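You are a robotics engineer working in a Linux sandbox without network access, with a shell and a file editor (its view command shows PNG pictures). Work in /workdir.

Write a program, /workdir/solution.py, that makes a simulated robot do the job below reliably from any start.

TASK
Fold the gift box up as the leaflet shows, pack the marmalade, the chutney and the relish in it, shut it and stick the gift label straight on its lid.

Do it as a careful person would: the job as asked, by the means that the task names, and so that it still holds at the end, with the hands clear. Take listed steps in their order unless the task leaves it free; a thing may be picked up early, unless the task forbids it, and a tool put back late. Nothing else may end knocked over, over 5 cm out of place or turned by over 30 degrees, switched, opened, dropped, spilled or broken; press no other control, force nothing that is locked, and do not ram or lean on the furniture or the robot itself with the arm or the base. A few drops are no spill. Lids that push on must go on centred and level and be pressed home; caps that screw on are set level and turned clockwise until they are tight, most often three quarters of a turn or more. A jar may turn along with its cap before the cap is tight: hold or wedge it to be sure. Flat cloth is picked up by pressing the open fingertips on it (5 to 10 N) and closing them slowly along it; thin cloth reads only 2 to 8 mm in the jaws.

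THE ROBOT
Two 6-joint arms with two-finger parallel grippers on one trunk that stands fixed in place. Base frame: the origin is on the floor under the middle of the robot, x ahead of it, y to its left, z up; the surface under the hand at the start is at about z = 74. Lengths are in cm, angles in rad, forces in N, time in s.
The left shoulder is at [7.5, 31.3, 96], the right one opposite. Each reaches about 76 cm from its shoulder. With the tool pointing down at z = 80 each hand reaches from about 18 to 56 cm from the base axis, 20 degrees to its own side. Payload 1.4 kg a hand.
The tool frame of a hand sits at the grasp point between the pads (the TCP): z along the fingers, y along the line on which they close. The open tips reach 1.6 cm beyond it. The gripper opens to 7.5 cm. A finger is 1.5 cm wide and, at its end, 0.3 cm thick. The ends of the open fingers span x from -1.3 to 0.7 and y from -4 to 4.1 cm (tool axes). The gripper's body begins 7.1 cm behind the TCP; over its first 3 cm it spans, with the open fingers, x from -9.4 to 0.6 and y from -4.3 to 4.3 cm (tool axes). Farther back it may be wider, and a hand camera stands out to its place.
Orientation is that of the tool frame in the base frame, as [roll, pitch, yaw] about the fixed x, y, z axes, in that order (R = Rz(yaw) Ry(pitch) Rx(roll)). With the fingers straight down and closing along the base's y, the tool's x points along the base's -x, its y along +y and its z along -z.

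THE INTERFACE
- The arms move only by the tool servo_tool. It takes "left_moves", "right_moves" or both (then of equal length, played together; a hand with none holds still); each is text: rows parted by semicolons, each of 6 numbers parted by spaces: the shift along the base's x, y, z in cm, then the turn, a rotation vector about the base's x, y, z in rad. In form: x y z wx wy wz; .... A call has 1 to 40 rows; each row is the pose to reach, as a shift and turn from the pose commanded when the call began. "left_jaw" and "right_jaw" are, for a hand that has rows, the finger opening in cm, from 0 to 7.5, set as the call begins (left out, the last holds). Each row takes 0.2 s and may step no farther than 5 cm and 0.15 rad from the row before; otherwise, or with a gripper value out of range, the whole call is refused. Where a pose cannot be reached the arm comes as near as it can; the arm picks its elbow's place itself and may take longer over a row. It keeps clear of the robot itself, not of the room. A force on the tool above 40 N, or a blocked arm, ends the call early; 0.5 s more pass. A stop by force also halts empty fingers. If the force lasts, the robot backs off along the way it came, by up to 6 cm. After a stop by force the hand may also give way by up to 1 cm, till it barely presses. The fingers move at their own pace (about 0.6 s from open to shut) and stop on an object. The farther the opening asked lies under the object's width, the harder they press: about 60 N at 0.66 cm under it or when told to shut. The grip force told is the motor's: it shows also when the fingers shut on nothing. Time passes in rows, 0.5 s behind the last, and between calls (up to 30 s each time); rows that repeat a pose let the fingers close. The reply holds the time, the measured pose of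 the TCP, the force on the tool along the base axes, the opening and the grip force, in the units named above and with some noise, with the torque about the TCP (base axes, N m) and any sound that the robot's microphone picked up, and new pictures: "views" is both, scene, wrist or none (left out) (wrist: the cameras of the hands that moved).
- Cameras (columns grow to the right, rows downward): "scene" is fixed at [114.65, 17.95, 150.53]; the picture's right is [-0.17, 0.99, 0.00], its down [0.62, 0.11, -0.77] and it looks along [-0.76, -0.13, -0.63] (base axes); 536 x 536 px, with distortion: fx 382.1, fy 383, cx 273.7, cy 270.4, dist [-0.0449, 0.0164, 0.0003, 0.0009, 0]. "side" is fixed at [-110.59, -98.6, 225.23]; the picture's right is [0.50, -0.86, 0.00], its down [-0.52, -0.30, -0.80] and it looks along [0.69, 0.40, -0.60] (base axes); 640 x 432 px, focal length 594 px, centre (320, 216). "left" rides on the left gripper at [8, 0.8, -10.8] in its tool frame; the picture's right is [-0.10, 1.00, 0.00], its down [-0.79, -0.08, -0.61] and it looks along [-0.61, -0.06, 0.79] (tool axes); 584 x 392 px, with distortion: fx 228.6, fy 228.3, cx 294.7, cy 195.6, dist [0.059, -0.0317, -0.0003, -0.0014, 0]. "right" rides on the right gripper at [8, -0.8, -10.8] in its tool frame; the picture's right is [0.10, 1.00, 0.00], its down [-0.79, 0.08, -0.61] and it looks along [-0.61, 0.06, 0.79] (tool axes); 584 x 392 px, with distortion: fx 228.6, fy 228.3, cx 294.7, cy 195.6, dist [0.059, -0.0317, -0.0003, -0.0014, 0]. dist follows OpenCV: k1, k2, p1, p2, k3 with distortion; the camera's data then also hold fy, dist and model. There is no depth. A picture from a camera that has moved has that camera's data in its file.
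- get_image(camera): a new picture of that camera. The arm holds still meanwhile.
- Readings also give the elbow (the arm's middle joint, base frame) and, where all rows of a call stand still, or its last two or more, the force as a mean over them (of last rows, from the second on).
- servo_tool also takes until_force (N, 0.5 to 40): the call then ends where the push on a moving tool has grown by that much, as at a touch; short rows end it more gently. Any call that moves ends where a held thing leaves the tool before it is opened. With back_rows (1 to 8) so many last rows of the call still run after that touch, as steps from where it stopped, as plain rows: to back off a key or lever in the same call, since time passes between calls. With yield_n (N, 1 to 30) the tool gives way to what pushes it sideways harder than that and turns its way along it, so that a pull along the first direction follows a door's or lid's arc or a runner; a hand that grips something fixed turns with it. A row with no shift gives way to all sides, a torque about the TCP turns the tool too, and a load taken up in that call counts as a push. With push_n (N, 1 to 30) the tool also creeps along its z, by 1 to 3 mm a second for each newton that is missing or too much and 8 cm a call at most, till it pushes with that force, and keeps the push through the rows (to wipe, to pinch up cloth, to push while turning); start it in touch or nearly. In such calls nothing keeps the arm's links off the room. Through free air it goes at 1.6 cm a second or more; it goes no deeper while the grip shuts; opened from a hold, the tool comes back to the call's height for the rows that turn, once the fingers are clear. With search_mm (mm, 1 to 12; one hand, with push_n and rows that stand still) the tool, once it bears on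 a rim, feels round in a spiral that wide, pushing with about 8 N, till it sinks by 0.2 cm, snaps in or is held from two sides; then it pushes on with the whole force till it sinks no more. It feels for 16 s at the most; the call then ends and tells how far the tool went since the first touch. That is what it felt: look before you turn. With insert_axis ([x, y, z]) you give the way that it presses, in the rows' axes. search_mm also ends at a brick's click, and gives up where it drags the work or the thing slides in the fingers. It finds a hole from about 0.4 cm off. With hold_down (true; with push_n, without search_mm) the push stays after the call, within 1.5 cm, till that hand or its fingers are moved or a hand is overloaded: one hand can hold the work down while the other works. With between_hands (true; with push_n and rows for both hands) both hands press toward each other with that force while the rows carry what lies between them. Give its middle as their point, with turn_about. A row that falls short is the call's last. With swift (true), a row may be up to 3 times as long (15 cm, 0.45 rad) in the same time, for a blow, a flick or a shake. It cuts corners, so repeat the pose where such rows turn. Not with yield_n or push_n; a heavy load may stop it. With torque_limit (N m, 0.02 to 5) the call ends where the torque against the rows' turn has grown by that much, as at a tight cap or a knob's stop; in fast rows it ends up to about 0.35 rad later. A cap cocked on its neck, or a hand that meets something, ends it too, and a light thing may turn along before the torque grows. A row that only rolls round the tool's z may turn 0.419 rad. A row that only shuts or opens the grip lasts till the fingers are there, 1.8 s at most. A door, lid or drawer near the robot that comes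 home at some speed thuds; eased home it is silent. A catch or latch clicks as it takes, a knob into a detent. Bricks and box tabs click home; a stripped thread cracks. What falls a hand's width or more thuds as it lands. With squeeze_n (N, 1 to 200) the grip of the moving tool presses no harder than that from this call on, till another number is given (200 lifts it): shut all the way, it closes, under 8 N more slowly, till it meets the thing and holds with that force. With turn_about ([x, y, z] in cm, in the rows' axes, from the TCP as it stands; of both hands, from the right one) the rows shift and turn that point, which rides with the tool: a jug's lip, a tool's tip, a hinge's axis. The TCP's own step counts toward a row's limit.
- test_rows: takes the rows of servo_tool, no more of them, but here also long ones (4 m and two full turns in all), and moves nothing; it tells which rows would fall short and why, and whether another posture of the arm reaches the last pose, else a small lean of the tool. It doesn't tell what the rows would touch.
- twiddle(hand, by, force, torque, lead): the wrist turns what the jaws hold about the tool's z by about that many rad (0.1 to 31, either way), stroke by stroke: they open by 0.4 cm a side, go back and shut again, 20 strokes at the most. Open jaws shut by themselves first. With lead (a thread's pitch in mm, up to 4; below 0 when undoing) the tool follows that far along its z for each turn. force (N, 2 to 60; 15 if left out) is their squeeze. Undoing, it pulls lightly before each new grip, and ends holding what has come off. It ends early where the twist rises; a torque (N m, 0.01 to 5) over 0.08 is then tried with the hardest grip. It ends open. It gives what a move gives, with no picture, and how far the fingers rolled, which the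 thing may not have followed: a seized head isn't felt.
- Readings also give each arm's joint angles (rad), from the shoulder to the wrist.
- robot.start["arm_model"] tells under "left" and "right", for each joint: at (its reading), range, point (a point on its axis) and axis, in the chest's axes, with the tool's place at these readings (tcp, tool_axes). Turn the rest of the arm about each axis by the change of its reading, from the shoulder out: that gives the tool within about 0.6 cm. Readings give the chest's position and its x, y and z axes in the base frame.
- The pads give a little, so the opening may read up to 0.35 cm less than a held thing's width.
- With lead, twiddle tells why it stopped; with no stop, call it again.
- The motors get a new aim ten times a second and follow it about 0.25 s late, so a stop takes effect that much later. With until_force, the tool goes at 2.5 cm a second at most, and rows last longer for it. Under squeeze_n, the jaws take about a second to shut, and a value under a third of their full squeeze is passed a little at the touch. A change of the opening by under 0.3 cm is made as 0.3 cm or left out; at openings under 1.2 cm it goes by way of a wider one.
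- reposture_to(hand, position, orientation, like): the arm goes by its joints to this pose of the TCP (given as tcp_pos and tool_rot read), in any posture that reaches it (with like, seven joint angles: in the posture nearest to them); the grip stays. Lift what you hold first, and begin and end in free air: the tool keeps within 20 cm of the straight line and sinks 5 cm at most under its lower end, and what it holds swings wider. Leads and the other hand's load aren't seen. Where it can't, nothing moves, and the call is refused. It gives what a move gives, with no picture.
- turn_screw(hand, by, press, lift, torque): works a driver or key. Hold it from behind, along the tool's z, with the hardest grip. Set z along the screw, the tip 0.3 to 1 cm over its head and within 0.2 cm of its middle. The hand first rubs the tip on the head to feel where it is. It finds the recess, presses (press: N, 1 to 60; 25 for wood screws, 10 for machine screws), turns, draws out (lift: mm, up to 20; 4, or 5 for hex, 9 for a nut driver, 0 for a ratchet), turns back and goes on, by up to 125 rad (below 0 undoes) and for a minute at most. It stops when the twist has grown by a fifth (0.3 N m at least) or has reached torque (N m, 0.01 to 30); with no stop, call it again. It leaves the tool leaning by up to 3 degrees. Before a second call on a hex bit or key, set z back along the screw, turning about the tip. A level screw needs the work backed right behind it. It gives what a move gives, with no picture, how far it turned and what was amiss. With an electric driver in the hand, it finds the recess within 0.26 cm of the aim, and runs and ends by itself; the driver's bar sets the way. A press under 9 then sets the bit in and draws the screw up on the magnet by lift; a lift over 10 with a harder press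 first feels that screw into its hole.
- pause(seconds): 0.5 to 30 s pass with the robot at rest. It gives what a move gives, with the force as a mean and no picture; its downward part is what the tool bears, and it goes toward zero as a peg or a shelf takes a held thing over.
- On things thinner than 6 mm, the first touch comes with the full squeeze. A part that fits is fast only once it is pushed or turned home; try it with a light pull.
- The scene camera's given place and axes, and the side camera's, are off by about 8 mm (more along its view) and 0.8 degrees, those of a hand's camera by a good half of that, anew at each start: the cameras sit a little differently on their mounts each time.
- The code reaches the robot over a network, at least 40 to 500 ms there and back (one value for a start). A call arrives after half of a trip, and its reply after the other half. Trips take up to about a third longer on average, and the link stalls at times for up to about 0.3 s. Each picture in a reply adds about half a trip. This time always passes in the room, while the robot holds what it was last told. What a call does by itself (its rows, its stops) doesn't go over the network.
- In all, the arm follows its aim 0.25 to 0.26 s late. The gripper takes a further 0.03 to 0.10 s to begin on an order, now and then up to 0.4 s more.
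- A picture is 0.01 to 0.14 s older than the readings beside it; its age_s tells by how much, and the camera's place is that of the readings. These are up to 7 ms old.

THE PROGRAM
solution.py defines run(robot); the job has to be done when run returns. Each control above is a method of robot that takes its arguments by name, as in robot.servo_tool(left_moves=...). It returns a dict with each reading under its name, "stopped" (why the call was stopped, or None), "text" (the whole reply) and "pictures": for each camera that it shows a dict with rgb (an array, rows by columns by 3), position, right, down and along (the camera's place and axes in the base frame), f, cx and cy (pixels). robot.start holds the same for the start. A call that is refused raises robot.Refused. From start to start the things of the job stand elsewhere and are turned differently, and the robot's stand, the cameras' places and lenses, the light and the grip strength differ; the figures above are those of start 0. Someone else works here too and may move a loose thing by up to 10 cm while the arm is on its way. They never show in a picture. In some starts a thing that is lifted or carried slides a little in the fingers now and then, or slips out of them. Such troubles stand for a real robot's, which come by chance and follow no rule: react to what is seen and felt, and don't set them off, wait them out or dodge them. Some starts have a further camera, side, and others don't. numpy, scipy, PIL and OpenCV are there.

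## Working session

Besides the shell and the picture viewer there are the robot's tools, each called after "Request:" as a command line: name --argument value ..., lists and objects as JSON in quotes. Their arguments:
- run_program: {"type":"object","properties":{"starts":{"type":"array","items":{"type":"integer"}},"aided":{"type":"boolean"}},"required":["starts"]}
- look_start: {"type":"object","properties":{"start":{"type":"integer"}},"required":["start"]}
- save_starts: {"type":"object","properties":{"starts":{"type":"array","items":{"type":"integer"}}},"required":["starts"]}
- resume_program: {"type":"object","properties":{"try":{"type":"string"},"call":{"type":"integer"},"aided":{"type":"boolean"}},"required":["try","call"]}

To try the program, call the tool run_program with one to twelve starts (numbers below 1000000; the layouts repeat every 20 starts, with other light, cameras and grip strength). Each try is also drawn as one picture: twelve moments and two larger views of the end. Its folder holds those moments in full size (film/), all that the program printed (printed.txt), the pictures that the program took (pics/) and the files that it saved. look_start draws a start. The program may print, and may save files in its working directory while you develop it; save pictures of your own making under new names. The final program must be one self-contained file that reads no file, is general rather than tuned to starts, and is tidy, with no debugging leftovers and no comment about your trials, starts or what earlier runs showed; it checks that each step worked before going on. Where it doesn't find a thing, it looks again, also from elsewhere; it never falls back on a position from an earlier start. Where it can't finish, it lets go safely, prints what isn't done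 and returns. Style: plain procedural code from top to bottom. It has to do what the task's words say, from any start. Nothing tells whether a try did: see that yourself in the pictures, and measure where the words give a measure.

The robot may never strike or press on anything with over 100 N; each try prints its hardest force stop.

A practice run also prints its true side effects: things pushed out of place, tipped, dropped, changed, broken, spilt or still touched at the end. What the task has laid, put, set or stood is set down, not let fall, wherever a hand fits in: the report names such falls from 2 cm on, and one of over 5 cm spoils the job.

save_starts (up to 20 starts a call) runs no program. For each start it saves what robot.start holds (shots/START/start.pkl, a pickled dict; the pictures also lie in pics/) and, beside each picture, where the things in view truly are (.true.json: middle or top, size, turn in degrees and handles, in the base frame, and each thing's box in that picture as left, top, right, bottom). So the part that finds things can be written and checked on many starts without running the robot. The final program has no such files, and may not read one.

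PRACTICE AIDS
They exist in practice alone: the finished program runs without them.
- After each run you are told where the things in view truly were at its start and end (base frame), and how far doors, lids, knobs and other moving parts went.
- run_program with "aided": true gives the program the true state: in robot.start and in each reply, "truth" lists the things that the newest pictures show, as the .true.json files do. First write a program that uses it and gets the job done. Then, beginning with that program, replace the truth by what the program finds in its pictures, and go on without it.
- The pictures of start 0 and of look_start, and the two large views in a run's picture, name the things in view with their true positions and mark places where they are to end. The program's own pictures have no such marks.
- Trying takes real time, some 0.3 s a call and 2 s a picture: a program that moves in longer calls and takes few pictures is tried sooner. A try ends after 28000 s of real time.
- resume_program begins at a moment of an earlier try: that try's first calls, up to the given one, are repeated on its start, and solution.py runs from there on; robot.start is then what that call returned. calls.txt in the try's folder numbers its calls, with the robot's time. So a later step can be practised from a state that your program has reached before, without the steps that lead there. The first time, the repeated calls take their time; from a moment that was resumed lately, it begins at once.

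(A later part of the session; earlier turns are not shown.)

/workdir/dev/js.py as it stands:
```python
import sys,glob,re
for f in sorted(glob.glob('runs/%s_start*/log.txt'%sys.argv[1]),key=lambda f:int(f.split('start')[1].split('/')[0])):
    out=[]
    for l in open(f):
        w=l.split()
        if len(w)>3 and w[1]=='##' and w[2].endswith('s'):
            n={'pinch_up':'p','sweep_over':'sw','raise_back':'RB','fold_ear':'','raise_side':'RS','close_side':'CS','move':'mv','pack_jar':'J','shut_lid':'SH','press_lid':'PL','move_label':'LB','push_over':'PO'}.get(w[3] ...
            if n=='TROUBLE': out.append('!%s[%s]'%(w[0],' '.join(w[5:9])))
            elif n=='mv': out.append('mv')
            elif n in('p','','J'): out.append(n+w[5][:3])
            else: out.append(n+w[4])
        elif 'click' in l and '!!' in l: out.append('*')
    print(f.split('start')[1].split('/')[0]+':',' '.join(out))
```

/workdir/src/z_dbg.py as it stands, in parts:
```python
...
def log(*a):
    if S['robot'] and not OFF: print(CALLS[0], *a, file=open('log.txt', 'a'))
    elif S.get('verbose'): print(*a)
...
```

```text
truly, parts that move: gift box left inner wall turns from 90 (shut) to 0 (open) degrees: 0 at the start, 0 to 96.2 on the way, 94.2 at the end; gift box front wall turns from 90 (shut) to 0 (open) degrees: 0 at the start, 0 to 137.7 on the way, 89.1 at the end; gift box left wall top turns from 90 (shut) to 0 (open) degrees: 0 at the start, 0 to 97.9 on the way, 85.1 at the end; gift box left outer wall turns from 90 (shut) to 0 (open) degrees: -0 at the start, -0.1 to 90.5 on the way, 89.6 at the end; gift box right front ear turns from 90 (shut) to 0 (open) degrees: -0 at the start, -5.6 to 167.6 on the way, 89.5 at the end; gift box left back ear turns from 90 (shut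) to 0 (open) degrees: 0 at the start, -1.3 to 146.8 on the way, 89.5 at the end; gift box right outer wall turns from 90 (shut) to 0 (open) degrees: -0 at the start, -0.1 to 90.4 on the way, 89.6 at the end; gift box left front ear turns from 90 (shut) to 0 (open) degrees: -0 at the start, -5.6 to 161 on the way, 89.5 at the end
GAVE UP  ['press_lid l ', 'press_lid l ']
real 3779 cpu 97 jobs 25

start 27: the program ran to its end; ended at 1423 s after 762 calls; force stops 0; side effects: none; picture: runs/111_start27/film.png
truly, at the start (base frame, cm): gift box middle [32.6, -5.0, 74.1], turned -103.0 degrees; marmalade middle [63.6, 24.0, 76.7], turned 83.0 degrees; gift box inside top [32.9, -5.1, 74.3], turned -103.0 degrees; chutney middle [55.4, 23.7, 76.7], turned 92.0 degrees; relish middle [47.2, 23.3, 76.7], turned 101.0 degrees; gift label middle [34.1, -43.8, 81.5], turned -104.0 degrees; gift box left inner wall middle [37.2, 14.6, 74.1], turned to 0.0 degrees (shut 90.0, open 0.0); gift box right outer wall middle [29.6, -17.8, 74.1], turned to -0.0 degrees (shut 90.0, open 0.0); gift box left wall top middle [36.4, 11.2, 74.1], turned to 0.0 degrees (shut 90.0, open 0.0); gift box back wall middle [41.2, -7.1, 74.1], turned to -0.0 degrees (shut 90.0, open 0.0); gift box front wall middle [23.9, -3.0, 74.1], turned to 0.0 degrees (shut 90.0, open 0.0); gift box right back ear middle [38.3, -18.7, 74.1], turned to 0.0 degrees (shut 90.0, open 0.0); gift box right front ear middle [21.3, -14.7, 74.1], turned to -0.0 degrees (shut 90.0, open 0.0); gift box left outer wall middle [35.6, 7.7, 74.1], turned to -0.0 degrees (shut 90.0, open 0.0); gift box right wall top middle [28.7, -21.3, 74.1], turned to 0.0 degrees (shut 90.0, open 0.0); gift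 box left front ear middle [26.8, 8.7, 74.1], turned to -0.0 degrees (shut 90.0, open 0.0)
truly, at the end (base frame, cm): gift box middle [37.8, 5.9, 74.1], turned -73.0 degrees; marmalade middle [63.6, 24.0, 76.7], turned 84.0 degrees; gift box inside top [38.2, 6.0, 74.3], turned -73.0 degrees; chutney middle [55.5, 23.7, 76.7], turned 93.0 degrees; relish middle [47.3, 23.3, 76.7], turned 102.0 degrees; gift label middle [34.1, -43.8, 81.5], turned -104.0 degrees; gift box left lid wing middle [41.6, 18.6, 85.9], turned to 0.0 degrees (shut 90.0, open 0.0); gift box tuck flap middle [46.9, 8.6, 94.0], turned to 1.4 degrees (shut 90.0, open 0.0); gift box left wall top middle [35.1, 15.0, 80.7], turned to 83.7 degrees (shut 90.0, open 0.0); gift box right lid wing middle [47.9, -2.7, 85.9], turned to 0.1 degrees (shut 90.0, open 0.0); gift box lid middle [44.8, 7.9, 85.9], turned to -15.5 degrees (shut 90.0, open 0.0); gift box right wall top middle [40.5, -3.3, 80.7], turned to 88.2 degrees (shut 90.0, open 0.0); gift box left outer wall middle [35.0, 15.3, 77.4], turned to 89.6 degrees (shut 90.0, open 0.0); gift box left inner wall middle [35.2, 14.6, 77.5], turned to 95.6 degrees (shut 90.0, open 0.0); gift box right front ear middle [37.5, -4.2, 77.3], turned to 89.5 degrees (shut 90.0, open 0.0); gift box right outer wall middle [40.6, -3.6, 77.4], turned to 89.6 degrees (shut 90.0, open 0.0)
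truly, parts that move: gift box left inner wall turns from 90 (shut) to 0 (open) degrees: 0 at the start, 0 to 111.7 on the way, 95.6 at the end; gift box right outer wall turns from 90 (shut) to 0 (open) degrees: -0 at the start, -0 to 90.4 on the way, 89.6 at the end; gift box left wall top turns from 90 (shut) to 0 (open) degrees: 0 at the start, -1.7 to 93.7 on the way, 83.7 at the end; gift box back wall turns from 90 (shut) to 0 (open) degrees: -0 at the start, -0 to 91.2 on the way, 89.4 at the end; gift box front wall turns from 90 (shut) to 0 (open) degrees: 0 at the start, 0 to 137.4 on the way, 89.4 at the end; gift box right back ear turns from 90 (shut) to 0 (open) degrees: 0 at the start, -1.4 to 159.4 on the way, 89.5 at the end; gift box right front ear turns from 90 (shut) to 0 (open) degrees: -0 at the start, -4.6 to 165.2 on the way, 89.5 at the end; gift box left outer wall turns from 90 (shut) to 0 (open) degrees: -0 at the start, -0.1 to 90.6 on the way, 89.6 at the end
GAVE UP a step has failed again and again ['TROUBLE the marmalade does not stay in its place', 'pack_jar l marmalade']
real 3932 cpu 121 jobs 49

start 30: the program ran to its end; ended at 1239 s after 654 calls; force stops 0; side effects: none; picture: runs/111_start30/film.png
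truly, at the start (base frame, cm): gift box middle [34.4, 3.9, 74.1], turned -72.0 degrees; marmalade middle [50.6, 46.6, 76.7], turned 146.0 degrees; gift box inside top [34.8, 4.0, 74.3], turned -72.0 degrees; chutney middle [47.1, 39.2, 76.7], turned 155.0 degrees; relish middle [43.6, 31.7, 76.7], turned 164.0 degrees; gift label middle [45.6, -42.9, 81.5], turned -49.0 degrees; gift box front wall middle [25.9, 1.1, 74.1], turned to 0.0 degrees (shut 90.0, open 0.0); gift box right front ear middle [29.7, -10.3, 74.1], turned to -0.0 degrees (shut 90.0, open 0.0); gift box right outer wall middle [38.4, -8.6, 74.1], turned to -0.0 degrees (shut 90.0, open 0.0); gift box right wall top middle [39.5, -12.0, 74.1], turned to 0.0 degrees (shut 90.0, open 0.0); gift box right inner wall middle [40.6, -15.4, 74.1], turned to 0.0 degrees (shut 90.0, open 0.0); gift box left front ear middle [22.4, 12.6, 74.1], turned to -0.0 degrees (shut 90.0, open 0.0); gift box right back ear middle [46.4, -4.9, 74.1], turned to 0.0 degrees (shut 90.0, open 0.0); gift box back wall middle [42.9, 6.6, 74.1], turned to -0.0 degrees (shut 90.0, open 0.0); gift box left outer wall middle [30.4, 16.3, 74.1], turned to -0.0 degrees (shut 90.0, open 0.0); gift box left wall top middle [29.3, 19.7, 74.1], turned to 0.0 degrees (shut 90.0, open 0.0)
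truly, at the end (base frame, cm): gift label middle [45.6, -42.9, 81.5], turned -49.0 degrees; gift box left wall top middle [40.5, 1.8, 80.6], turned to 91.9 degrees (shut 90.0, open 0.0); gift box right wall top middle [40.6, -17.5, 80.8], turned to 68.5 degrees (shut 90.0, open 0.0); gift box left lid wing middle [40.7, 0.4, 78.1], turned to 103.2 degrees (shut 90.0, open 0.0); gift box left outer wall middle [40.5, 2.1, 77.4], turned to 89.6 degrees (shut 90.0, open 0.0); gift box left inner wall middle [40.5, 1.4, 77.4], turned to 87.4 degrees (shut 90.0, open 0.0); gift box lid middle [40.6, -7.8, 80.4], turned to 91.4 degrees (shut 90.0, open 0.0); gift box right lid wing middle [40.7, -15.3, 78.3], turned to 120.2 degrees (shut 90.0, open 0.0); gift box right inner wall middle [40.6, -15.6, 78.2], turned to 83.1 degrees (shut 90.0, open 0.0); gift box right front ear middle [37.4, -17.3, 77.4], turned to 89.4 degrees (shut 90.0, open 0.0); gift box right outer wall middle [40.6, -17.7, 77.4], turned to 87.8 degrees (shut 90.0, open 0.0); gift box tuck flap middle [35.2, -7.8, 77.3], turned to 88.2 degrees (shut 90.0, open 0.0); gift box front wall middle [34.8, -7.8, 77.4], turned to 87.8 degrees (shut 90.0, open 0.0); gift box back wall middle [46.2, -7.7, 77.4], turned to 91.0 degrees (shut 90.0, open 0.0); label feeder middle [48.6, -40.2, 77.7], turned -49.0 degrees; gift box leaflet middle [79.8, -3.0, 87.3], turned -83.0 degrees
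truly, parts that move: gift box front wall turns from 90 (shut) to 0 (open) degrees: 0 at the start, 0 to 138.7 on the way, 87.8 at the end; gift box right front ear turns from 90 (shut) to 0 (open) degrees: -0 at the start, -7.3 to 169.3 on the way, 89.4 at the end; gift box right outer wall turns from 90 (shut) to 0 (open) degrees: -0 at the start, -0 to 90.5 on the way, 87.8 at the end; gift box right wall top turns from 90 (shut) to 0 (open) degrees: 0 at the start, -0.6 to 95.9 on the way, 68.5 at the end; gift box right inner wall turns from 90 (shut) to 0 (open) degrees: 0 at the start, 0 to 106.4 on the way, 83.1 at the end; gift box left front ear turns from 90 (shut) to 0 (open) degrees: -0 at the start, -7.3 to 159.8 on the way, 89.5 at the end; gift box right back ear turns from 90 (shut) to 0 (open) degrees: 0 at the start, -1.3 to 166.3 on the way, 89.5 at the end; gift box back wall turns from 90 (shut) to 0 (open) degrees: -0 at the start, -0 to 91.2 on the way, 91 at the end
GAVE UP  ['press_lid l ', 'press_lid l ']
real 3848 cpu 97 jobs 27

start 31: the program ran to its end; ended at 1273 s after 734 calls; force stops 0; side effects: none; picture: runs/111_start31/film.png
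truly, at the start (base frame, cm): gift box middle [37.4, -3.3, 74.1], turned -101.0 degrees; marmalade middle [34.5, 32.2, 76.7], turned -95.0 degrees; gift box inside top [37.8, -3.4, 74.3], turned -101.0 degrees; chutney middle [42.7, 32.8, 76.7], turned -86.0 degrees; relish middle [50.9, 33.3, 76.7], turned -77.0 degrees; gift label middle [40.7, -38.0, 81.5], turned -62.0 degrees; gift box right front ear middle [26.5, -13.3, 74.1], turned to -0.0 degrees (shut 90.0, open 0.0); gift box front wall middle [28.7, -1.5, 74.1], turned to 0.0 degrees (shut 90.0, open 0.0); gift box right outer wall middle [34.8, -16.1, 74.1], turned to -0.0 degrees (shut 90.0, open 0.0); gift box right wall top middle [34.1, -19.6, 74.1], turned to 0.0 degrees (shut 90.0, open 0.0); gift box right back ear middle [43.6, -16.8, 74.1], turned to 0.0 degrees (shut 90.0, open 0.0); gift box back wall middle [46.2, -5.0, 74.1], turned to -0.0 degrees (shut 90.0, open 0.0); gift box right inner wall middle [33.4, -23.1, 74.1], turned to 0.0 degrees (shut 90.0, open 0.0); gift box left front ear middle [31.2, 10.2, 74.1], turned to -0.0 degrees (shut 90.0, open 0.0); gift box left inner wall middle [41.4, 16.5, 74.1], turned to 0.0 degrees (shut 90.0, open 0.0); gift box left outer wall middle [40.0, 9.6, 74.1], turned to -0.0 degrees (shut 90.0, open 0.0)
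truly, at the end (base frame, cm): gift label middle [40.7, -38.0, 81.5], turned -62.0 degrees; gift box right wall top middle [40.6, -10.4, 80.7], turned to 76.5 degrees (shut 90.0, open 0.0); gift box left wall top middle [41.8, 8.6, 80.7], turned to 85.1 degrees (shut 90.0, open 0.0); gift box right lid wing middle [40.9, -9.0, 78.1], turned to 103.2 degrees (shut 90.0, open 0.0); gift box right inner wall middle [40.7, -10.0, 77.6], turned to 102.7 degrees (shut 90.0, open 0.0); gift box right outer wall middle [40.6, -10.7, 77.4], turned to 89.7 degrees (shut 90.0, open 0.0); gift box left lid wing middle [41.9, 7.4, 78.1], turned to 100.6 degrees (shut 90.0, open 0.0); gift box lid middle [41.3, -0.9, 80.4], turned to 91.5 degrees (shut 90.0, open 0.0); gift box left inner wall middle [41.8, 8.3, 77.5], turned to 94.3 degrees (shut 90.0, open 0.0); gift box left outer wall middle [41.8, 9.0, 77.4], turned to 89.6 degrees (shut 90.0, open 0.0); gift box front wall middle [35.6, -0.5, 77.4], turned to 89.4 degrees (shut 90.0, open 0.0); gift box tuck flap middle [35.9, -0.5, 77.3], turned to 88.1 degrees (shut 90.0, open 0.0); gift box back wall middle [46.8, -1.2, 77.4], turned to 90.9 degrees (shut 90.0, open 0.0); label feeder middle [44.3, -36.1, 77.7], turned -62.0 degrees; jar tray middle [42.7, 32.7, 74.6], turned -86.0 degrees; gift box leaflet middle [81.6, -4.7, 87.3], turned -93.0 degrees
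truly, parts that move: gift box right front ear turns from 90 (shut) to 0 (open) degrees: -0 at the start, -5.3 to 168.8 on the way, 89.5 at the end; gift box front wall turns from 90 (shut) to 0 (open) degrees: 0 at the start, 0 to 137.6 on the way, 89.4 at the end; gift box right outer wall turns from 90 (shut) to 0 (open) degrees: -0 at the start, -0 to 90.6 on the way, 89.7 at the end; gift box right wall top turns from 90 (shut) to 0 (open) degrees: 0 at the start, -0.5 to 80.1 on the way, 76.5 at the end; gift box right back ear turns from 90 (shut) to 0 (open) degrees: 0 at the start, -1.3 to 153.3 on the way, 89.5 at the end; gift box back wall turns from 90 (shut) to 0 (open) degrees: -0 at the start, -0.1 to 92.4 on the way, 90.9 at the end; gift box right inner wall turns from 90 (shut) to 0 (open) degrees: 0 at the start, 0 to 132 on the way, 102.7 at the end; gift box left front ear turns from 90 (shut) to 0 (open) degrees: -0 at the start, -5.3 to 165.1 on the way, 89.5 at the end
GAVE UP  ['press_lid l ', 'press_lid l ']
real 4041 cpu 115 jobs 32

start 33: the program ran to its end; ended at 1321 s after 747 calls; force stops 0; side effects: none; picture: runs/111_start33/film.png
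truly, at the start (base frame, cm): gift box middle [34.3, -11.3, 74.1], turned -110.0 degrees; marmalade middle [59.9, 27.4, 76.7], turned 163.0 degrees; gift box inside top [34.7, -11.4, 74.3], turned -110.0 degrees; chutney middle [58.7, 19.2, 76.7], turned 172.0 degrees; relish middle [57.6, 11.1, 76.7], turned -179.0 degrees; gift label middle [36.0, -45.7, 81.5], turned -113.0 degrees; gift box right outer wall middle [29.7, -23.5, 74.1], turned to -0.0 degrees (shut 90.0, open 0.0); gift box right back ear middle [38.3, -25.6, 74.1], turned to 0.0 degrees (shut 90.0, open 0.0); gift box right wall top middle [28.5, -26.9, 74.1], turned to 0.0 degrees (shut 90.0, open 0.0); gift box back wall middle [42.7, -14.4, 74.1], turned to -0.0 degrees (shut 90.0, open 0.0); gift box right inner wall middle [27.3, -30.2, 74.1], turned to 0.0 degrees (shut 90.0, open 0.0); gift box right front ear middle [21.9, -19.5, 74.1], turned to -0.0 degrees (shut 90.0, open 0.0); gift box front wall middle [26.0, -8.2, 74.1], turned to 0.0 degrees (shut 90.0, open 0.0); gift box right lid wing middle [47.0, -27.8, 74.1], turned to 0.0 degrees (shut 90.0, open 0.0); gift box lid middle [50.8, -17.4, 74.1], turned to -0.0 degrees (shut 90.0, open 0.0); gift box left back ear middle [46.7, -3.1, 74.1], turned to 0.0 degrees (shut 90.0, open 0.0)
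truly, at the end (base frame, cm): gift label middle [36.0, -45.7, 81.5], turned -113.0 degrees; gift box left wall top middle [39.5, 9.5, 80.7], turned to 76.0 degrees (shut 90.0, open 0.0); gift box right wall top middle [41.2, -9.4, 80.7], turned to 88.2 degrees (shut 90.0, open 0.0); gift box right lid wing middle [41.2, -8.0, 78.1], turned to 103.2 degrees (shut 90.0, open 0.0); gift box left lid wing middle [39.7, 8.2, 78.1], turned to 103.2 degrees (shut 90.0, open 0.0); gift box left inner wall middle [39.5, 9.2, 77.6], turned to 103.2 degrees (shut 90.0, open 0.0); gift box right inner wall middle [41.2, -9.0, 77.5], turned to 91.1 degrees (shut 90.0, open 0.0); gift box left outer wall middle [39.5, 9.9, 77.4], turned to 89.7 degrees (shut 90.0, open 0.0); gift box lid middle [40.4, 0.1, 80.4], turned to 91.3 degrees (shut 90.0, open 0.0); gift box right outer wall middle [41.2, -9.7, 77.4], turned to 89.6 degrees (shut 90.0, open 0.0); gift box front wall middle [34.7, -0.4, 77.4], turned to 89.2 degrees (shut 90.0, open 0.0); gift box tuck flap middle [35.0, -0.4, 77.3], turned to 88.3 degrees (shut 90.0, open 0.0); gift box back wall middle [45.9, 0.6, 77.4], turned to 91.1 degrees (shut 90.0, open 0.0); jar tray middle [58.7, 19.2, 74.6], turned 172.0 degrees; gift box leaflet middle [77.2, -11.5, 87.3], turned -101.0 degrees; label feeder middle [39.7, -47.3, 77.7], turned -113.0 degrees
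truly, parts that move: gift box right outer wall turns from 90 (shut) to 0 (open) degrees: -0 at the start, -0 to 90.4 on the way, 89.6 at the end; gift box right back ear turns from 90 (shut) to 0 (open) degrees: 0 at the start, -1.1 to 156 on the way, 89.5 at the end; gift box right wall top turns from 90 (shut) to 0 (open) degrees: 0 at the start, -1.2 to 97.6 on the way, 88.2 at the end; gift box back wall turns from 90 (shut) to 0 (open) degrees: -0 at the start, -0 to 91.2 on the way, 91.1 at the end; gift box right inner wall turns from 90 (shut) to 0 (open) degrees: 0 at the start, 0 to 103.1 on the way, 91.1 at the end; gift box right front ear turns from 90 (shut) to 0 (open) degrees: -0 at the start, -5.4 to 165.2 on the way, 89.5 at the end; gift box front wall turns from 90 (shut) to 0 (open) degrees: 0 at the start, 0 to 137.7 on the way, 89.2 at the end; gift box right lid wing turns from 90 (shut) to 0 (open) degrees: 0 at the start, 0 to 172 on the way, 103.2 at the end
GAVE UP  ['press_lid l ', 'press_lid l ']
real 4151 cpu 113 jobs 34

start 34: the program ran to its end; ended at 1468 s after 810 calls; force stops 0; side effects: none; picture: runs/111_start34/film.png
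truly, at the start (base frame, cm): gift box middle [30.4, -12.1, 74.1], turned -81.0 degrees; marmalade middle [30.3, 23.7, 76.7], turned -45.0 degrees; gift box inside top [30.8, -12.0, 74.3], turned -81.0 degrees; chutney middle [35.1, 30.3, 76.7], turned -36.0 degrees; relish middle [39.9, 37.0, 76.7], turned -27.0 degrees; gift label middle [41.0, -46.2, 81.5], turned -101.0 degrees; gift box left inner wall middle [27.1, 7.9, 74.1], turned to 0.0 degrees (shut 90.0, open 0.0); gift box front wall middle [21.6, -13.5, 74.1], turned to 0.0 degrees (shut 90.0, open 0.0); gift box left wall top middle [27.6, 4.4, 74.1], turned to 0.0 degrees (shut 90.0, open 0.0); gift box left front ear middle [19.8, -1.7, 74.1], turned to -0.0 degrees (shut 90.0, open 0.0); gift box left outer wall middle [28.2, 0.9, 74.1], turned to -0.0 degrees (shut 90.0, open 0.0); gift box left back ear middle [37.0, 1.2, 74.1], turned to 0.0 degrees (shut 90.0, open 0.0); gift box back wall middle [39.2, -10.6, 74.1], turned to -0.0 degrees (shut 90.0, open 0.0); jar tray middle [35.1, 30.3, 74.6], turned -36.0 degrees; gift box right front ear middle [23.7, -25.3, 74.1], turned to -0.0 degrees (shut 90.0, open 0.0); gift box right outer wall middle [32.5, -25.0, 74.1], turned to -0.0 degrees (shut 90.0, open 0.0)
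truly, at the end (base frame, cm): gift label middle [41.0, -46.2, 81.5], turned -101.0 degrees; gift box right wall top middle [39.3, -3.9, 80.7], turned to 86.3 degrees (shut 90.0, open 0.0); gift box left wall top middle [39.4, 15.1, 80.7], turned to 75.9 degrees (shut 90.0, open 0.0); gift box right lid wing middle [39.4, -2.6, 78.1], turned to 103.2 degrees (shut 90.0, open 0.0); gift box right inner wall middle [39.3, -3.5, 77.5], turned to 93.1 degrees (shut 90.0, open 0.0); gift box right outer wall middle [39.3, -4.3, 77.4], turned to 89.6 degrees (shut 90.0, open 0.0); gift box left lid wing middle [39.5, 13.7, 78.1], turned to 103.2 degrees (shut 90.0, open 0.0); gift box left inner wall middle [39.4, 14.7, 77.6], turned to 103.3 degrees (shut 90.0, open 0.0); gift box left outer wall middle [39.4, 15.4, 77.4], turned to 89.7 degrees (shut 90.0, open 0.0); gift box lid middle [39.4, 5.6, 80.4], turned to 91.5 degrees (shut 90.0, open 0.0); gift box back wall middle [44.9, 5.6, 77.4], turned to 90.9 degrees (shut 90.0, open 0.0); gift box tuck flap middle [33.9, 5.6, 77.3], turned to 88.1 degrees (shut 90.0, open 0.0); gift box front wall middle [33.6, 5.6, 77.4], turned to 89.4 degrees (shut 90.0, open 0.0); jar tray middle [35.1, 30.3, 74.6], turned -36.0 degrees; gift box leaflet middle [73.2, -5.1, 87.3], turned -90.0 degrees
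truly, parts that move: gift box left inner wall turns from 90 (shut) to 0 (open) degrees: 0 at the start, 0 to 121.3 on the way, 103.3 at the end; gift box front wall turns from 90 (shut) to 0 (open) degrees: 0 at the start, 0 to 139.2 on the way, 89.4 at the end; gift box left wall top turns from 90 (shut) to 0 (open) degrees: 0 at the start, -0.3 to 80.3 on the way, 75.9 at the end; gift box left front ear turns from 90 (shut) to 0 (open) degrees: -0 at the start, -8.1 to 167.1 on the way, 89.5 at the end; gift box left outer wall turns from 90 (shut) to 0 (open) degrees: -0 at the start, -0.1 to 90.4 on the way, 89.7 at the end; gift box left back ear turns from 90 (shut) to 0 (open) degrees: 0 at the start, -1.3 to 145.3 on the way, 89.5 at the end; gift box back wall turns from 90 (shut) to 0 (open) degrees: -0 at the start, -0 to 108 on the way, 90.9 at the end; gift box right front ear turns from 90 (shut) to 0 (open) degrees: -0 at the start, -8.1 to 161.4 on the way, 89.5 at the end
GAVE UP  ['press_lid l ', 'press_lid l ']
real 4450 cpu 138 jobs 37

start 39: the program ran to its end; ended at 1206 s after 703 calls; force stops 0; side effects: none; picture: runs/111_start39/film.png
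truly, at the start (base frame, cm): gift box middle [31.7, -2.9, 74.1], turned -44.0 degrees; marmalade middle [25.0, 40.2, 76.7], turned -125.0 degrees; gift box inside top [32.0, -2.6, 74.3], turned -44.0 degrees; chutney middle [32.3, 36.6, 76.7], turned -116.0 degrees; relish middle [39.7, 32.9, 76.7], turned -107.0 degrees; gift label middle [45.3, -39.9, 81.5], turned -55.0 degrees; gift box front wall middle [25.6, -9.2, 74.1], turned to 0.0 degrees (shut 90.0, open 0.0); gift box left lid wing middle [36.1, 17.6, 74.1], turned to 0.0 degrees (shut 90.0, open 0.0); jar tray middle [32.3, 36.6, 74.6], turned -116.0 degrees; gift box left front ear middle [17.0, -0.8, 74.1], turned to -0.0 degrees (shut 90.0, open 0.0); gift box left outer wall middle [22.3, 6.3, 74.1], turned to -0.0 degrees (shut 90.0, open 0.0); gift box back wall middle [37.9, 3.6, 74.1], turned to -0.0 degrees (shut 90.0, open 0.0); gift box left back ear middle [29.2, 11.8, 74.1], turned to 0.0 degrees (shut 90.0, open 0.0); gift box right front ear middle [34.2, -17.5, 74.1], turned to -0.0 degrees (shut 90.0, open 0.0); gift box left wall top middle [19.8, 8.8, 74.1], turned to 0.0 degrees (shut 90.0, open 0.0); gift box right outer wall middle [41.1, -12.0, 74.1], turned to -0.0 degrees (shut 90.0, open 0.0)
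truly, at the end (base frame, cm): gift label middle [45.3, -39.9, 81.5], turned -55.0 degrees; gift box right wall top middle [41.6, -4.1, 80.7], turned to 83.0 degrees (shut 90.0, open 0.0); gift box left wall top middle [38.8, 14.7, 80.7], turned to 85.8 degrees (shut 90.0, open 0.0); gift box right lid wing middle [41.5, -2.7, 78.1], turned to 103.1 degrees (shut 90.0, open 0.0); gift box right inner wall middle [41.5, -3.7, 77.5], turned to 96.3 degrees (shut 90.0, open 0.0); gift box lid middle [40.2, 5.3, 80.4], turned to 91.4 degrees (shut 90.0, open 0.0); gift box right outer wall middle [41.6, -4.4, 77.4], turned to 89.6 degrees (shut 90.0, open 0.0); gift box left lid wing middle [39.2, 13.4, 78.1], turned to 103.1 degrees (shut 90.0, open 0.0); gift box left outer wall middle [38.8, 15.1, 77.4], turned to 89.6 degrees (shut 90.0, open 0.0); gift box left inner wall middle [38.9, 14.3, 77.5], turned to 93.5 degrees (shut 90.0, open 0.0); gift box front wall middle [34.6, 4.5, 77.4], turned to 89.3 degrees (shut 90.0, open 0.0); gift box tuck flap middle [34.9, 4.5, 77.3], turned to 88.2 degrees (shut 90.0, open 0.0); gift box back wall middle [45.7, 6.1, 77.4], turned to 91.0 degrees (shut 90.0, open 0.0); jar tray middle [32.3, 36.6, 74.6], turned -116.0 degrees; gift box leaflet middle [73.3, 3.8, 87.3], turned -81.0 degrees; label feeder middle [48.7, -37.6, 77.7], turned -55.0 degrees
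truly, parts that move: gift box front wall turns from 90 (shut) to 0 (open) degrees: 0 at the start, 0 to 139.5 on the way, 89.3 at the end; gift box left lid wing turns from 90 (shut) to 0 (open) degrees: 0 at the start, 0 to 172 on the way, 103.1 at the end; gift box left front ear turns from 90 (shut) to 0 (open) degrees: -0 at the start, -9.3 to 157.2 on the way, 89.5 at the end; gift box left outer wall turns from 90 (shut) to 0 (open) degrees: -0 at the start, -0.1 to 90.6 on the way, 89.6 at the end; gift box back wall turns from 90 (shut) to 0 (open) degrees: -0 at the start, -0 to 91.2 on the way, 91 at the end; gift box left back ear turns from 90 (shut) to 0 (open) degrees: 0 at the start, -1.2 to 155.2 on the way, 89.5 at the end; gift box right front ear turns from 90 (shut) to 0 (open) degrees: -0 at the start, -9.3 to 170.5 on the way, 89.5 at the end; gift box left wall top turns from 90 (shut) to 0 (open) degrees: 0 at the start, -0.6 to 95.6 on the way, 85.8 at the end
GAVE UP  ['press_lid l ', 'press_lid l ']
real 3929 cpu 97 jobs 30
```

```bash
cd /workdir; python3 dev/js.py 111 | cut -c1-520; for s in 21 24 25; do ./lg 111 $s 150 | grep -A40 'shut_lid' | grep '##\|label' | head -9; done
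```

```text
20: pli pri mv pfro pfro swl ptuc RBr !185[move ended early: stopped]
21: pri mv pli pli pli pfro pfro swl mv ptuc ptuc RBl rfe rbe mv lfe lbe mv RSr CSr * mv RSl CSl * Jmar Jchu Jrel mv crease_flapsl SHl PLl LBr !694[label is not to] LBr !707[label is not to] mv LBr !734[label is not to] LBr !747[label is not to]
22: pri mv pli pfro pfro ptuc mv swl mv RBr lfe lbe mv rfe rbe mv RSr CSr * mv !409[wall is not in] mv !425[wall is not in] mv !441[wall is not in] mv !457[wall is not in] mv !473[wall is not in] mv !489[wall is not in] mv !505[wall is not in] mv !521[wall is not in] mv !537[wall is not in] mv !553[wall is not in] mv !569[wall is not in] mv !585[wall is not in] mv
23: pli pli pli pri ptuc ptuc ptuc ptuc mv pfro pfro pfro pfro pfro pfro swl ptuc !336[move ended early: stopped] ptuc ptuc ptuc mv ptuc ptuc RBr lfe mv rfe rbe mv lbe lbe mv RSl mv CSl CSl * mv RSr RSr RSr RSr mv RSr RSr RSr RSr mv RSr RSr RSr RSr mv RSr
24: pli mv pri ptuc ptuc RBr mv pfro swl mv pfro swl lfe lbe rfe rbe mv RSr CSr !414[walls are not upright] CSr CSr * mv RSl CSl * Jmar Jchu Jrel mv crease_flapsl SHl mv mv mv mv mv mv mv mv mv mv mv mv mv mv
25: pli pri pfro pfro swr ptuc RBl lbe rfe rbe mv lfe RSr CSr * RSl CSl * Jmar Jchu Jrel crease_flapsl SHl PLl PLl PLl PLl
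27: pli pri pfro pfro ptuc RBr mv swl lfe lbe rfe rbe RSl mv RSl CSl * mv RSr CSr * Jmar !476[marmalade does not stay] Jmar !495[marmalade does not stay] Jmar !514[marmalade does not stay] Jmar !533[marmalade does not stay] mv Jmar !569[marmalade does not stay] Jmar !588[marmalade does not stay] Jmar !607[marmalade does not stay] Jmar !626[marmalade does not stay] mv Jmar !662[marmalade does not stay] Jmar !681[marmalade does not stay] Jmar !700[marmalade does not stay] Jmar !719[marmalade does not stay] mv Jmar !7
30: pli pri pfro pfro swl ptuc ptuc RBl lfe lbe rfe rbe mv RSl CSl * RSr CSr * Jmar Jchu Jrel crease_flapsl SHl SHl PLl PLl PLl PLl
31: pli pri pfro pfro pfro pfro !139[survey a move ended] pfro swl mv ptuc ptuc RBr lfe lbe rbe mv rfe RSr CSr * RSl CSl * Jmar Jchu Jrel crease_flapsr crease_flapsl SHl PLl PLl PLl PLl
33: pli pri pri pfro swl pfro swl ptuc ptuc RBr !231[move ended early: stopped] RBr lfe lfe lfe lbe rbe mv rfe RSl CSl * RSr !480[box has been moved] RSr CSr * Jmar Jchu Jrel crease_flapsl SHl PLl PLl PLl PLl
34: pri mv pli pli pli pli mv ptuc ptuc RBr mv pfro pfro swl swl lfe rfe rbe mv lbe mv RSl CSl * mv RSr CSr * Jmar Jchu Jrel !640[relish does not stay] Jrel crease_flapsr SHl PLl PLl PLl PLl
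39: pri mv pli mv pfro pfro swr ptuc ptuc RBl lbe rfe rbe mv lfe RSl CSl * mv RSr CSr * Jmar Jchu Jrel crease_flapsl crease_flapsl SHl PLl PLl PLl PLl
644 ## 1125s shut_lid l 
671 ## > q0.44 39 -1 3 (0.0 -0.0 -0) lw=110(104) lid=85(91) tuck=102(90) TRUE lid=91 lw=103 tuck=88
671 ## 1161s press_lid l 
688 ## > q0.47 40 -1 3 (0.2 -0.1 -0) TRUE lw=103
688 labelled -0.07840077 [-1.95 -4.1 6.62] 1.5
688 ## 1183s move_label r 
690 label 0.04152075
692 label -0.010356351
694 label -0.0023225022
739 ## 1467s shut_lid l 
766 ## > q0.45 39 -0 2 (-0.2 0.0 -0) 
766 labelled -0.080096945 [-1.9 -4.15 6.62] 1.4999999999999998
766 no room: the right hand has no room to lay the label
766 ## 1508s move [40 0 16] c0.8 n0
780 ## > q0.53 40 -0 9 (-0.5 -0.0 -7) TRUE off 0.8 0.0 6.6
780 labelled -0.07831861 [-2.13 -3.88 6.62] 6.749999999999999
780 no room: the right hand has no room to lay the label
780 ## 1529s move [40 0 16] c0.8 n0
514 ## 1079s shut_lid l 
541 ## > q0.45 38 0 -2 (-0.1 -0.1 -0) lid=85(91) TRUE lid=91
541 ## 1127s press_lid l 
557 ## > q0.45 38 0 -2 (-0.0 -0.0 0) lid=85(91) TRUE lid=91
557 ## 1152s press_lid l 
573 ## > q0.43 38 0 -1 (-0.2 -0.1 1) lid=85(91) tuck=94(90) TRUE lw=103 lid=92 tuck=88
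573 ## 1176s press_lid l 
589 ## > q0.44 38 0 -1 (0.1 0.0 -0) lid=84(91) tuck=94(90) TRUE lw=103 lid=92 tuck=88 rw=103
589 ## 1200s press_lid l 
```

```bash
cd /workdir && ./lg 111 22 170 | grep -A32 'close_side' | cut -c1-170 | grep -v 'glance\|push\|take the' | head -30; echo ====; ./lg 111 30 170 | grep -A60 'close_side r' | grep -v 'glance\|push\|jar\|put' | head -24;  ./lg 111 30 170 | grep -A200 'crease_fl' | grep 'ri=\|##' | head -16
```

```text
355 ## 710s close_side r 
355 hold the walls up l -0.26 (4.4 6.9 7.0 z-0-6-7 x+0-7+6)
364 landed at [5.38 9.35 6.76] lag [0.26 -0.21 0.04] rot [-0. -1. -0.] F [-3. 0. 9.] gap 1.79 0.1
365 drawn at [0.8 9.3 4.94] lag [0.56 0.19 0.3 ] rot [1. -2. -0.] F [1. 1. 18.] gap 1.71 0.1
374 at [12.64 5.67 13.41] lag [-0.26 0.33 -0.24] rot [0. 0. 1.] F [-7. -3. 2.] gap 0.0 39.7
375 46 -4 -2 (0.0 -0.1 1) lbe=95(90) lid=-48(4) tilt 0
381 ## > q0.55 46 -4 -2 (-0.2 -0.1 0) back=85(90) ro=40(44) tuck=-5(-0)
381 roll its side over r 0.75 (0.0 -13.8 6.3 z+3+6-6 x-9+2-2)
384 at [-0.13 -9.85 3.51] lag [0.13 -0.37 0.13] rot [-1. 0. 0.] F [-4. -4. 3.] gap 4.4 0.9
385 46 -4 -2 (0.2 -0.1 0) rbe=90(85) ri=34(17) ro=90(40) rt=96(-0) tilt 0
386 at [0.03 -9.45 3.76] lag [-0.03 -0.51 0.08] rot [-1. 0. 0.] F [-2. -1. 1.] gap 1.86 52.2
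387 at [0.08 -9.54 5.12] lag [-0.08 -0.63 0.52] rot [-2. -0. 0.] F [0. 3. -4.] gap 1.58 17.1
388 at [0.11 -9.27 5.42] lag [-0.11 -0.69 0.22] rot [-2. 0. 0.] F [-0. 1. -4.] gap 1.44 59.1
389 at [0.07 -9.1 6.11] lag [-0.07 -0.86 -0.77] rot [-7. -2. 1.] F [-6. -10. 14.] gap 1.47 58.8
390 at [0.03 -9.54 5.89] lag [-0.03 -0.42 -0.55] rot [-5. -2. 1.] F [-4. -10. 13.] gap 1.44 59.2
391 !! heard: click, click
391 at [-0.24 -9.46 5.13] lag [0.24 -0.71 0.51] rot [-1. -1. -1.] F [5. 5. -3.] gap 1.42 1.2
391 at [-0.24 -9.46 5.13] lag [0.24 -0.71 0.51] rot [-1. -1. -1.] F [5. 5. -3.] gap 1.42 1.2
392 46 -4 -2 (0.1 0.0 0) back=89(85) lbe=102(93) rbe=90(85) ri=99(17) ro=89(40) rt=70(-0) tilt 2
403 ## > q0.50 46 -4 -2 (-0.0 -0.0 0) back=65(85) front=76(91) TRUE ro=50 rt=53 ri=57
403 no room: the left hand has no room to raise its side
403 ## 811s move [42 -15 -24] c0.8 n5
409 ## 824s TROUBLE the wall is not in the hand
419 ## > q0.48 46 2 -2 (0.5 6.0 -0) TRUE rbe=66 rt=41 ri=43 rfe=66
419 no room: the left hand has no room to raise its side
419 ## 833s move [42 -15 -24] c0.8 n5
====
390 ## 789s close_side r 
390 take the box l 1.85 (-2.0 9.5 3.4 z+2-0-9 x-9-0-2)
396 wall at [-1.82 9.55 3.3 ] lag [-0.18 -0.06 0.14] rot [0. 1. -0.] F [-2. 1. 3.] gap 0.91 27.0
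402 ## > q0.56 41 -7 -1 (-0.0 0.0 -0) 
402 roll its side over r 0.65 (0.0 -13.8 6.3 z+5+5-5 x-7+4-4)
405 at [0.01 -9.8 3.62] lag [-0.01 -0.42 0.02] rot [-1. -0. -1.] F [-2. -3. 2.] gap 4.37 0.5
406 41 -7 -1 (-0.1 0.1 0) ri=39(17) ro=89(43) rt=91(0) tilt 0
407 at [-0.05 -9.33 3.83] lag [0.05 -0.63 0.01] rot [-2. -0. -0.] F [1. 0. -1.] gap 1.78 59.0
411 at [0.15 -9.81 5.63] lag [-0.15 -0.36 0.01] rot [-1. -0. -1.] F [0. -1. -4.] gap 1.51 15.4
412 at [0.15 -9.57 5.71] lag [-0.15 -0.39 -0.07] rot [-1. -0. -0.] F [2. 1. -1.] gap 1.42 60.0
413 at [0.66 -6.9 5.35] lag [-0.66 -3.06 -0.01] rot [-11. -0. 1.] F [-2. -6. 11.] gap 1.39 60.4
414 at [1.62 -4.68 4.87] lag [-1.62 -5.28 0.47] rot [-17. 2. 1.] F [-2. -4. 11.] gap 1.32 56.6
415 !! heard: click, click
415 at [-0.31 -9.93 5.31] lag [0.31 -0.24 0.33] rot [-0. -1. -1.] F [3. 2. -2.] gap 1.37 0.2
415 at [-0.31 -9.93 5.31] lag [0.31 -0.24 0.33] rot [-0. -1. -1.] F [3. 2. -2.] gap 1.37 0.2
416 40 -7 1 (-1.0 0.0 2) ri=106(17) ro=90(43) rt=70(0) tilt 0
426 ## > q0.58 40 -7 1 (-0.9 0.1 2) 
447 ## > q0.49 41 -7 1 (0.0 -0.0 -0) 
447 seat marmalade 0.7615463 [1.11 -4.48 4.8 ] [1.19 -4.51 2.4 ]
468 ## > q0.51 41 -7 1 (0.0 0.0 0) 
468 seat chutney 0.2232345 [-3.1 -3.07 4.8 ] [-0.97 0.01 2.4 ]
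489 ## 965s crease_flaps l 
523 40 -8 2 (-0.2 -0.5 1) ri=69(90) rt=59(90) tuck=115(-13) tilt 0
534 ## > q0.45 41 -8 2 (0.0 -0.5 1) lid=-8(0) TRUE rt=59 ri=69
534 ## 1063s shut_lid l 
540 40 -8 2 (-0.2 -0.1 -1) lid=36(-8) ri=69(90) rt=59(90) tuck=88(63) tilt 0
547 40 -8 2 (-0.2 -0.1 -1) ri=70(90) ro=84(90) rt=59(90) rw=112(105) tuck=115(85) tilt 0
549 40 -8 2 (-0.1 -0.3 -0) lid=57(42) ri=72(90) ro=84(90) rt=59(90) rw=124(105) tuck=115(85) tilt 0
552 40 -8 2 (-0.1 -0.3 -0) lid=84(42) ri=72(90) ro=84(90) rt=58(90) rw=142(105) tuck=58(85) tilt 0
561 ## > q0.58 41 -8 2 (-0.1 -0.2 -1) lid=46(91) rw=123(105) tuck=68(90) TRUE ro=82 rt=58 ri=66
561 ## 1105s shut_lid l 
568 40 -8 2 (-0.0 0.1 -0) ri=67(90) rt=58(90) tuck=80(68) tilt 0
575 40 -8 2 (-0.0 0.2 -0) lid=50(46) ri=69(90) ro=82(90) rt=56(90) tuck=113(85) tilt 0
577 40 -8 0 (-0.0 0.3 -2) lid=66(46) ri=76(90) ro=83(90) rt=53(90) rw=134(123) tuck=115(85) tilt 0
580 40 -8 1 (-0.2 0.4 -1) lid=91(46) ri=84(90) rt=68(90) tilt 0
589 ## > q0.45 40 -8 0 (-0.2 0.3 -1) lid=84(91) tuck=95(90) TRUE ri=62 lid=91 tuck=88
589 ## 1144s press_lid l 
```

```bash
cd /workdir && cat > dev/ro.py <<'E'
import re,glob,sys
for f in sorted(glob.glob('runs/%s_start*/log.txt'%sys.argv[1])):
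    for m in re.finditer(r'roll its side over (.)(.*?)##', open(f).read(), re.S):
        o=[]
        for l in m[2].split('\n')[1:]:
            if 'click' in l: o.append('*')
            elif ' gap ' in l:
                g=re.search(r'lag \[(.*?)\].*gap ([\d.]+)',l); y=abs(float(g[1].split()[1])); t=g[2]+('(%.0f)'%y if y>1.5 else '')
                if not o or o[-1]!=t or '*' not in o: o.append(t)
            elif 'tilt' in l: o.append('<'+' '.join(re.findall(r' %s([it]=\d+)'%m[1],l))+'>')
        print(f[5:-8].replace('start',''),m[1],*o[1:])
E
python3 dev/ro.py 108; python3 dev/ro.py 111
```

```text
108_10 l <i=58 t=56>
108_12 r <i=35 t=96> 1.75 1.5 1.39 * 1.2 <i=100 t=81>
108_12 l <i=36 t=98> 1.81 1.21 1.19 0.91(3) * 1.25(5) <i=100 t=80>
108_15 l <i=34 t=95> 1.79 1.6 1.48 1.18 * 1.56 <i=94 t=87>
108_15 r <i=30 t=99> 1.82 1.23 0.86 1.03(3) * 1.65(4) <i=88 t=93>
108_17 l <i=35 t=97> 1.84 1.59 1.43 1.13 * 1.4 <i=94 t=86>
108_17 r <i=111 t=23> 0.81 1.43 0.81 0.92(3) * 1.59(4) <i=99 t=82>
108_19 l <i=27 t=99> 1.77 1.54 1.43 1.2 * 1.54 <i=94 t=87>
108_19 r <i=33 t=98> 1.79 1.45 0.85 * 1.08(2) <i=96 t=84>
108_5 r <i=52 t=65> 0.81 1.44 0.85 1.18 * 1.47 <i=100 t=80>
108_5 l <i=35 t=96> 1.91 1.55 1.38 1.36(3) 1.57(5) * 1.44 <i=106 t=73>
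108_6 l <i=62 t=59> 0.87 1.39 0.87 1.21 1.43 1.39 0.85 1.21 1.39 1.43 0.85 1.26 1.51 1.26 0.83 * 1.29 <i=100 t=80>
108_6 r <i=44 t=87> 1.77 1.24 1.22 0.95(3) * 1.5(4) <i=88 t=92>
108_7 l <i=34 t=97> 1.91 1.66 1.48 1.57 1.5 * 1.4 <i=106 t=73>
108_7 r <i=33 t=96> 1.8 1.48 1.36 1.32(3) * 1.38(5) <i=96 t=84>
108_8 l <i=33 t=94> 1.78 1.58 1.49 1.64 1.89 1.39 0.92 * 1.22 <i=96 t=84>
108_8 r <i=121 t=13> 0.86 1.44 0.79 0.94(3) 1.31(5) 1.22 0.83 0.95(3) 1.31(5) 1.39 0.83 1.01(3) * 1.44(4) <i=96 t=85>
108_9 l <i=109 t=29> 0.84 1.44 0.84 1.2 * 1.6 <i=92 t=89>
108_9 r <i=30 t=99> 1.84 1.56 1.36 1.32(4) 1.5(6) * 1.36 <i=107 t=72>
111_21 r <i=57 t=68> 0.85 1.3 0.89 * 1.27 <i=97 t=83>
111_21 l <i=42 t=90> 1.76 1.36 1.15 0.92(2) * 1.12(4) <i=100 t=80>
111_22 r <i=34 t=96> 1.86 1.58 1.44 1.47 1.44 * 1.42 <i=99 t=70>
111_23 l <i=68 t=65> 0.85 1.38 0.84 1.17 1.5 1.27 0.79 1.22 1.51 1.4 0.84 1.22 1.51 1.27 0.84 1.23 1.51 1.51 <i=115 t=65>
111_23 l <i=94> 0.81 1.43 0.85 1.22 1.53 1.24 0.84 1.26 1.54 1.4 0.85 * 1.3 <i=93 t=87>
111_24 r <i=65 t=57> 0.87 1.4 0.87 1.24 1.51 1.26 0.82 1.29 1.54 1.32 0.82 1.27 1.53 1.44 0.84 1.27 1.47 1.47 <i=111 t=69>
111_24 r <i=109 t=21> 0.82 1.43 0.79 1.19 1.33 1.4 0.82 1.27 1.54 1.38 0.82 1.27 1.51 1.51 0.79 1.22 * 1.44 <i=100 t=80>
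111_24 l <i=44 t=89> 1.92 1.48 1.29 0.94(2) * 1.54(2) <i=87 t=93>
111_25 r <i=36 t=98> 1.88 1.57 1.4 * 1.23 <i=100 t=80>
111_25 l <i=36 t=93> 1.88 1.54 1.43 1.43(3) * 1.54(5) <i=96 t=84>
111_27 l <i=33 t=94> 1.7 1.51 1.4 1.58 1.9 1.24 0.88 * 1.26 <i=90 t=90>
111_27 r <i=44 t=88> 1.86 1.46 1.25 0.95(3) * 1.38(5) <i=91 t=90>
111_30 l <i=55 t=66> 0.86 1.37 0.86 * 1.25 <i=86 t=94>
111_30 r <i=39 t=91> 1.78 1.51 1.42 1.39(3) 1.32(5) * 1.37 <i=106 t=70>
111_31 r <i=111 t=17> 1.22 1.09 1.0 1.17 1.46 1.39 0.85 1.19 1.38 1.36 0.82 1.28 1.53 1.38 0.82 1.28 * 1.55 <i=100 t=80>
111_31 l <i=44 t=89> 1.89 1.5 1.33 0.94(3) * 1.33(5) <i=96 t=85>
111_33 l <i=58 t=67> 0.85 1.27 0.85 1.22 * 1.44 <i=101 t=80>
111_33 r <i=37 t=97> 1.83 1.45 1.24 0.93(3) * 1.3(5) <i=91 t=89>
111_34 l <i=70 t=61> 0.84 1.5 0.84 1.16 1.48 1.39 0.84 1.2 * 1.54 <i=100 t=80>
111_34 r <i=37 t=99> 1.99 1.5 1.35 0.97(3) * 1.37(5) <i=94 t=86>
111_39 l <i=39 t=87> 1.75 1.6 1.49 1.66 2.0 1.42 0.88 * 1.22 <i=91 t=89>
111_39 r <i=31 t=98> 1.8 1.6 1.37 1.3(3) * 1.4(4) <i=99 t=82>
```

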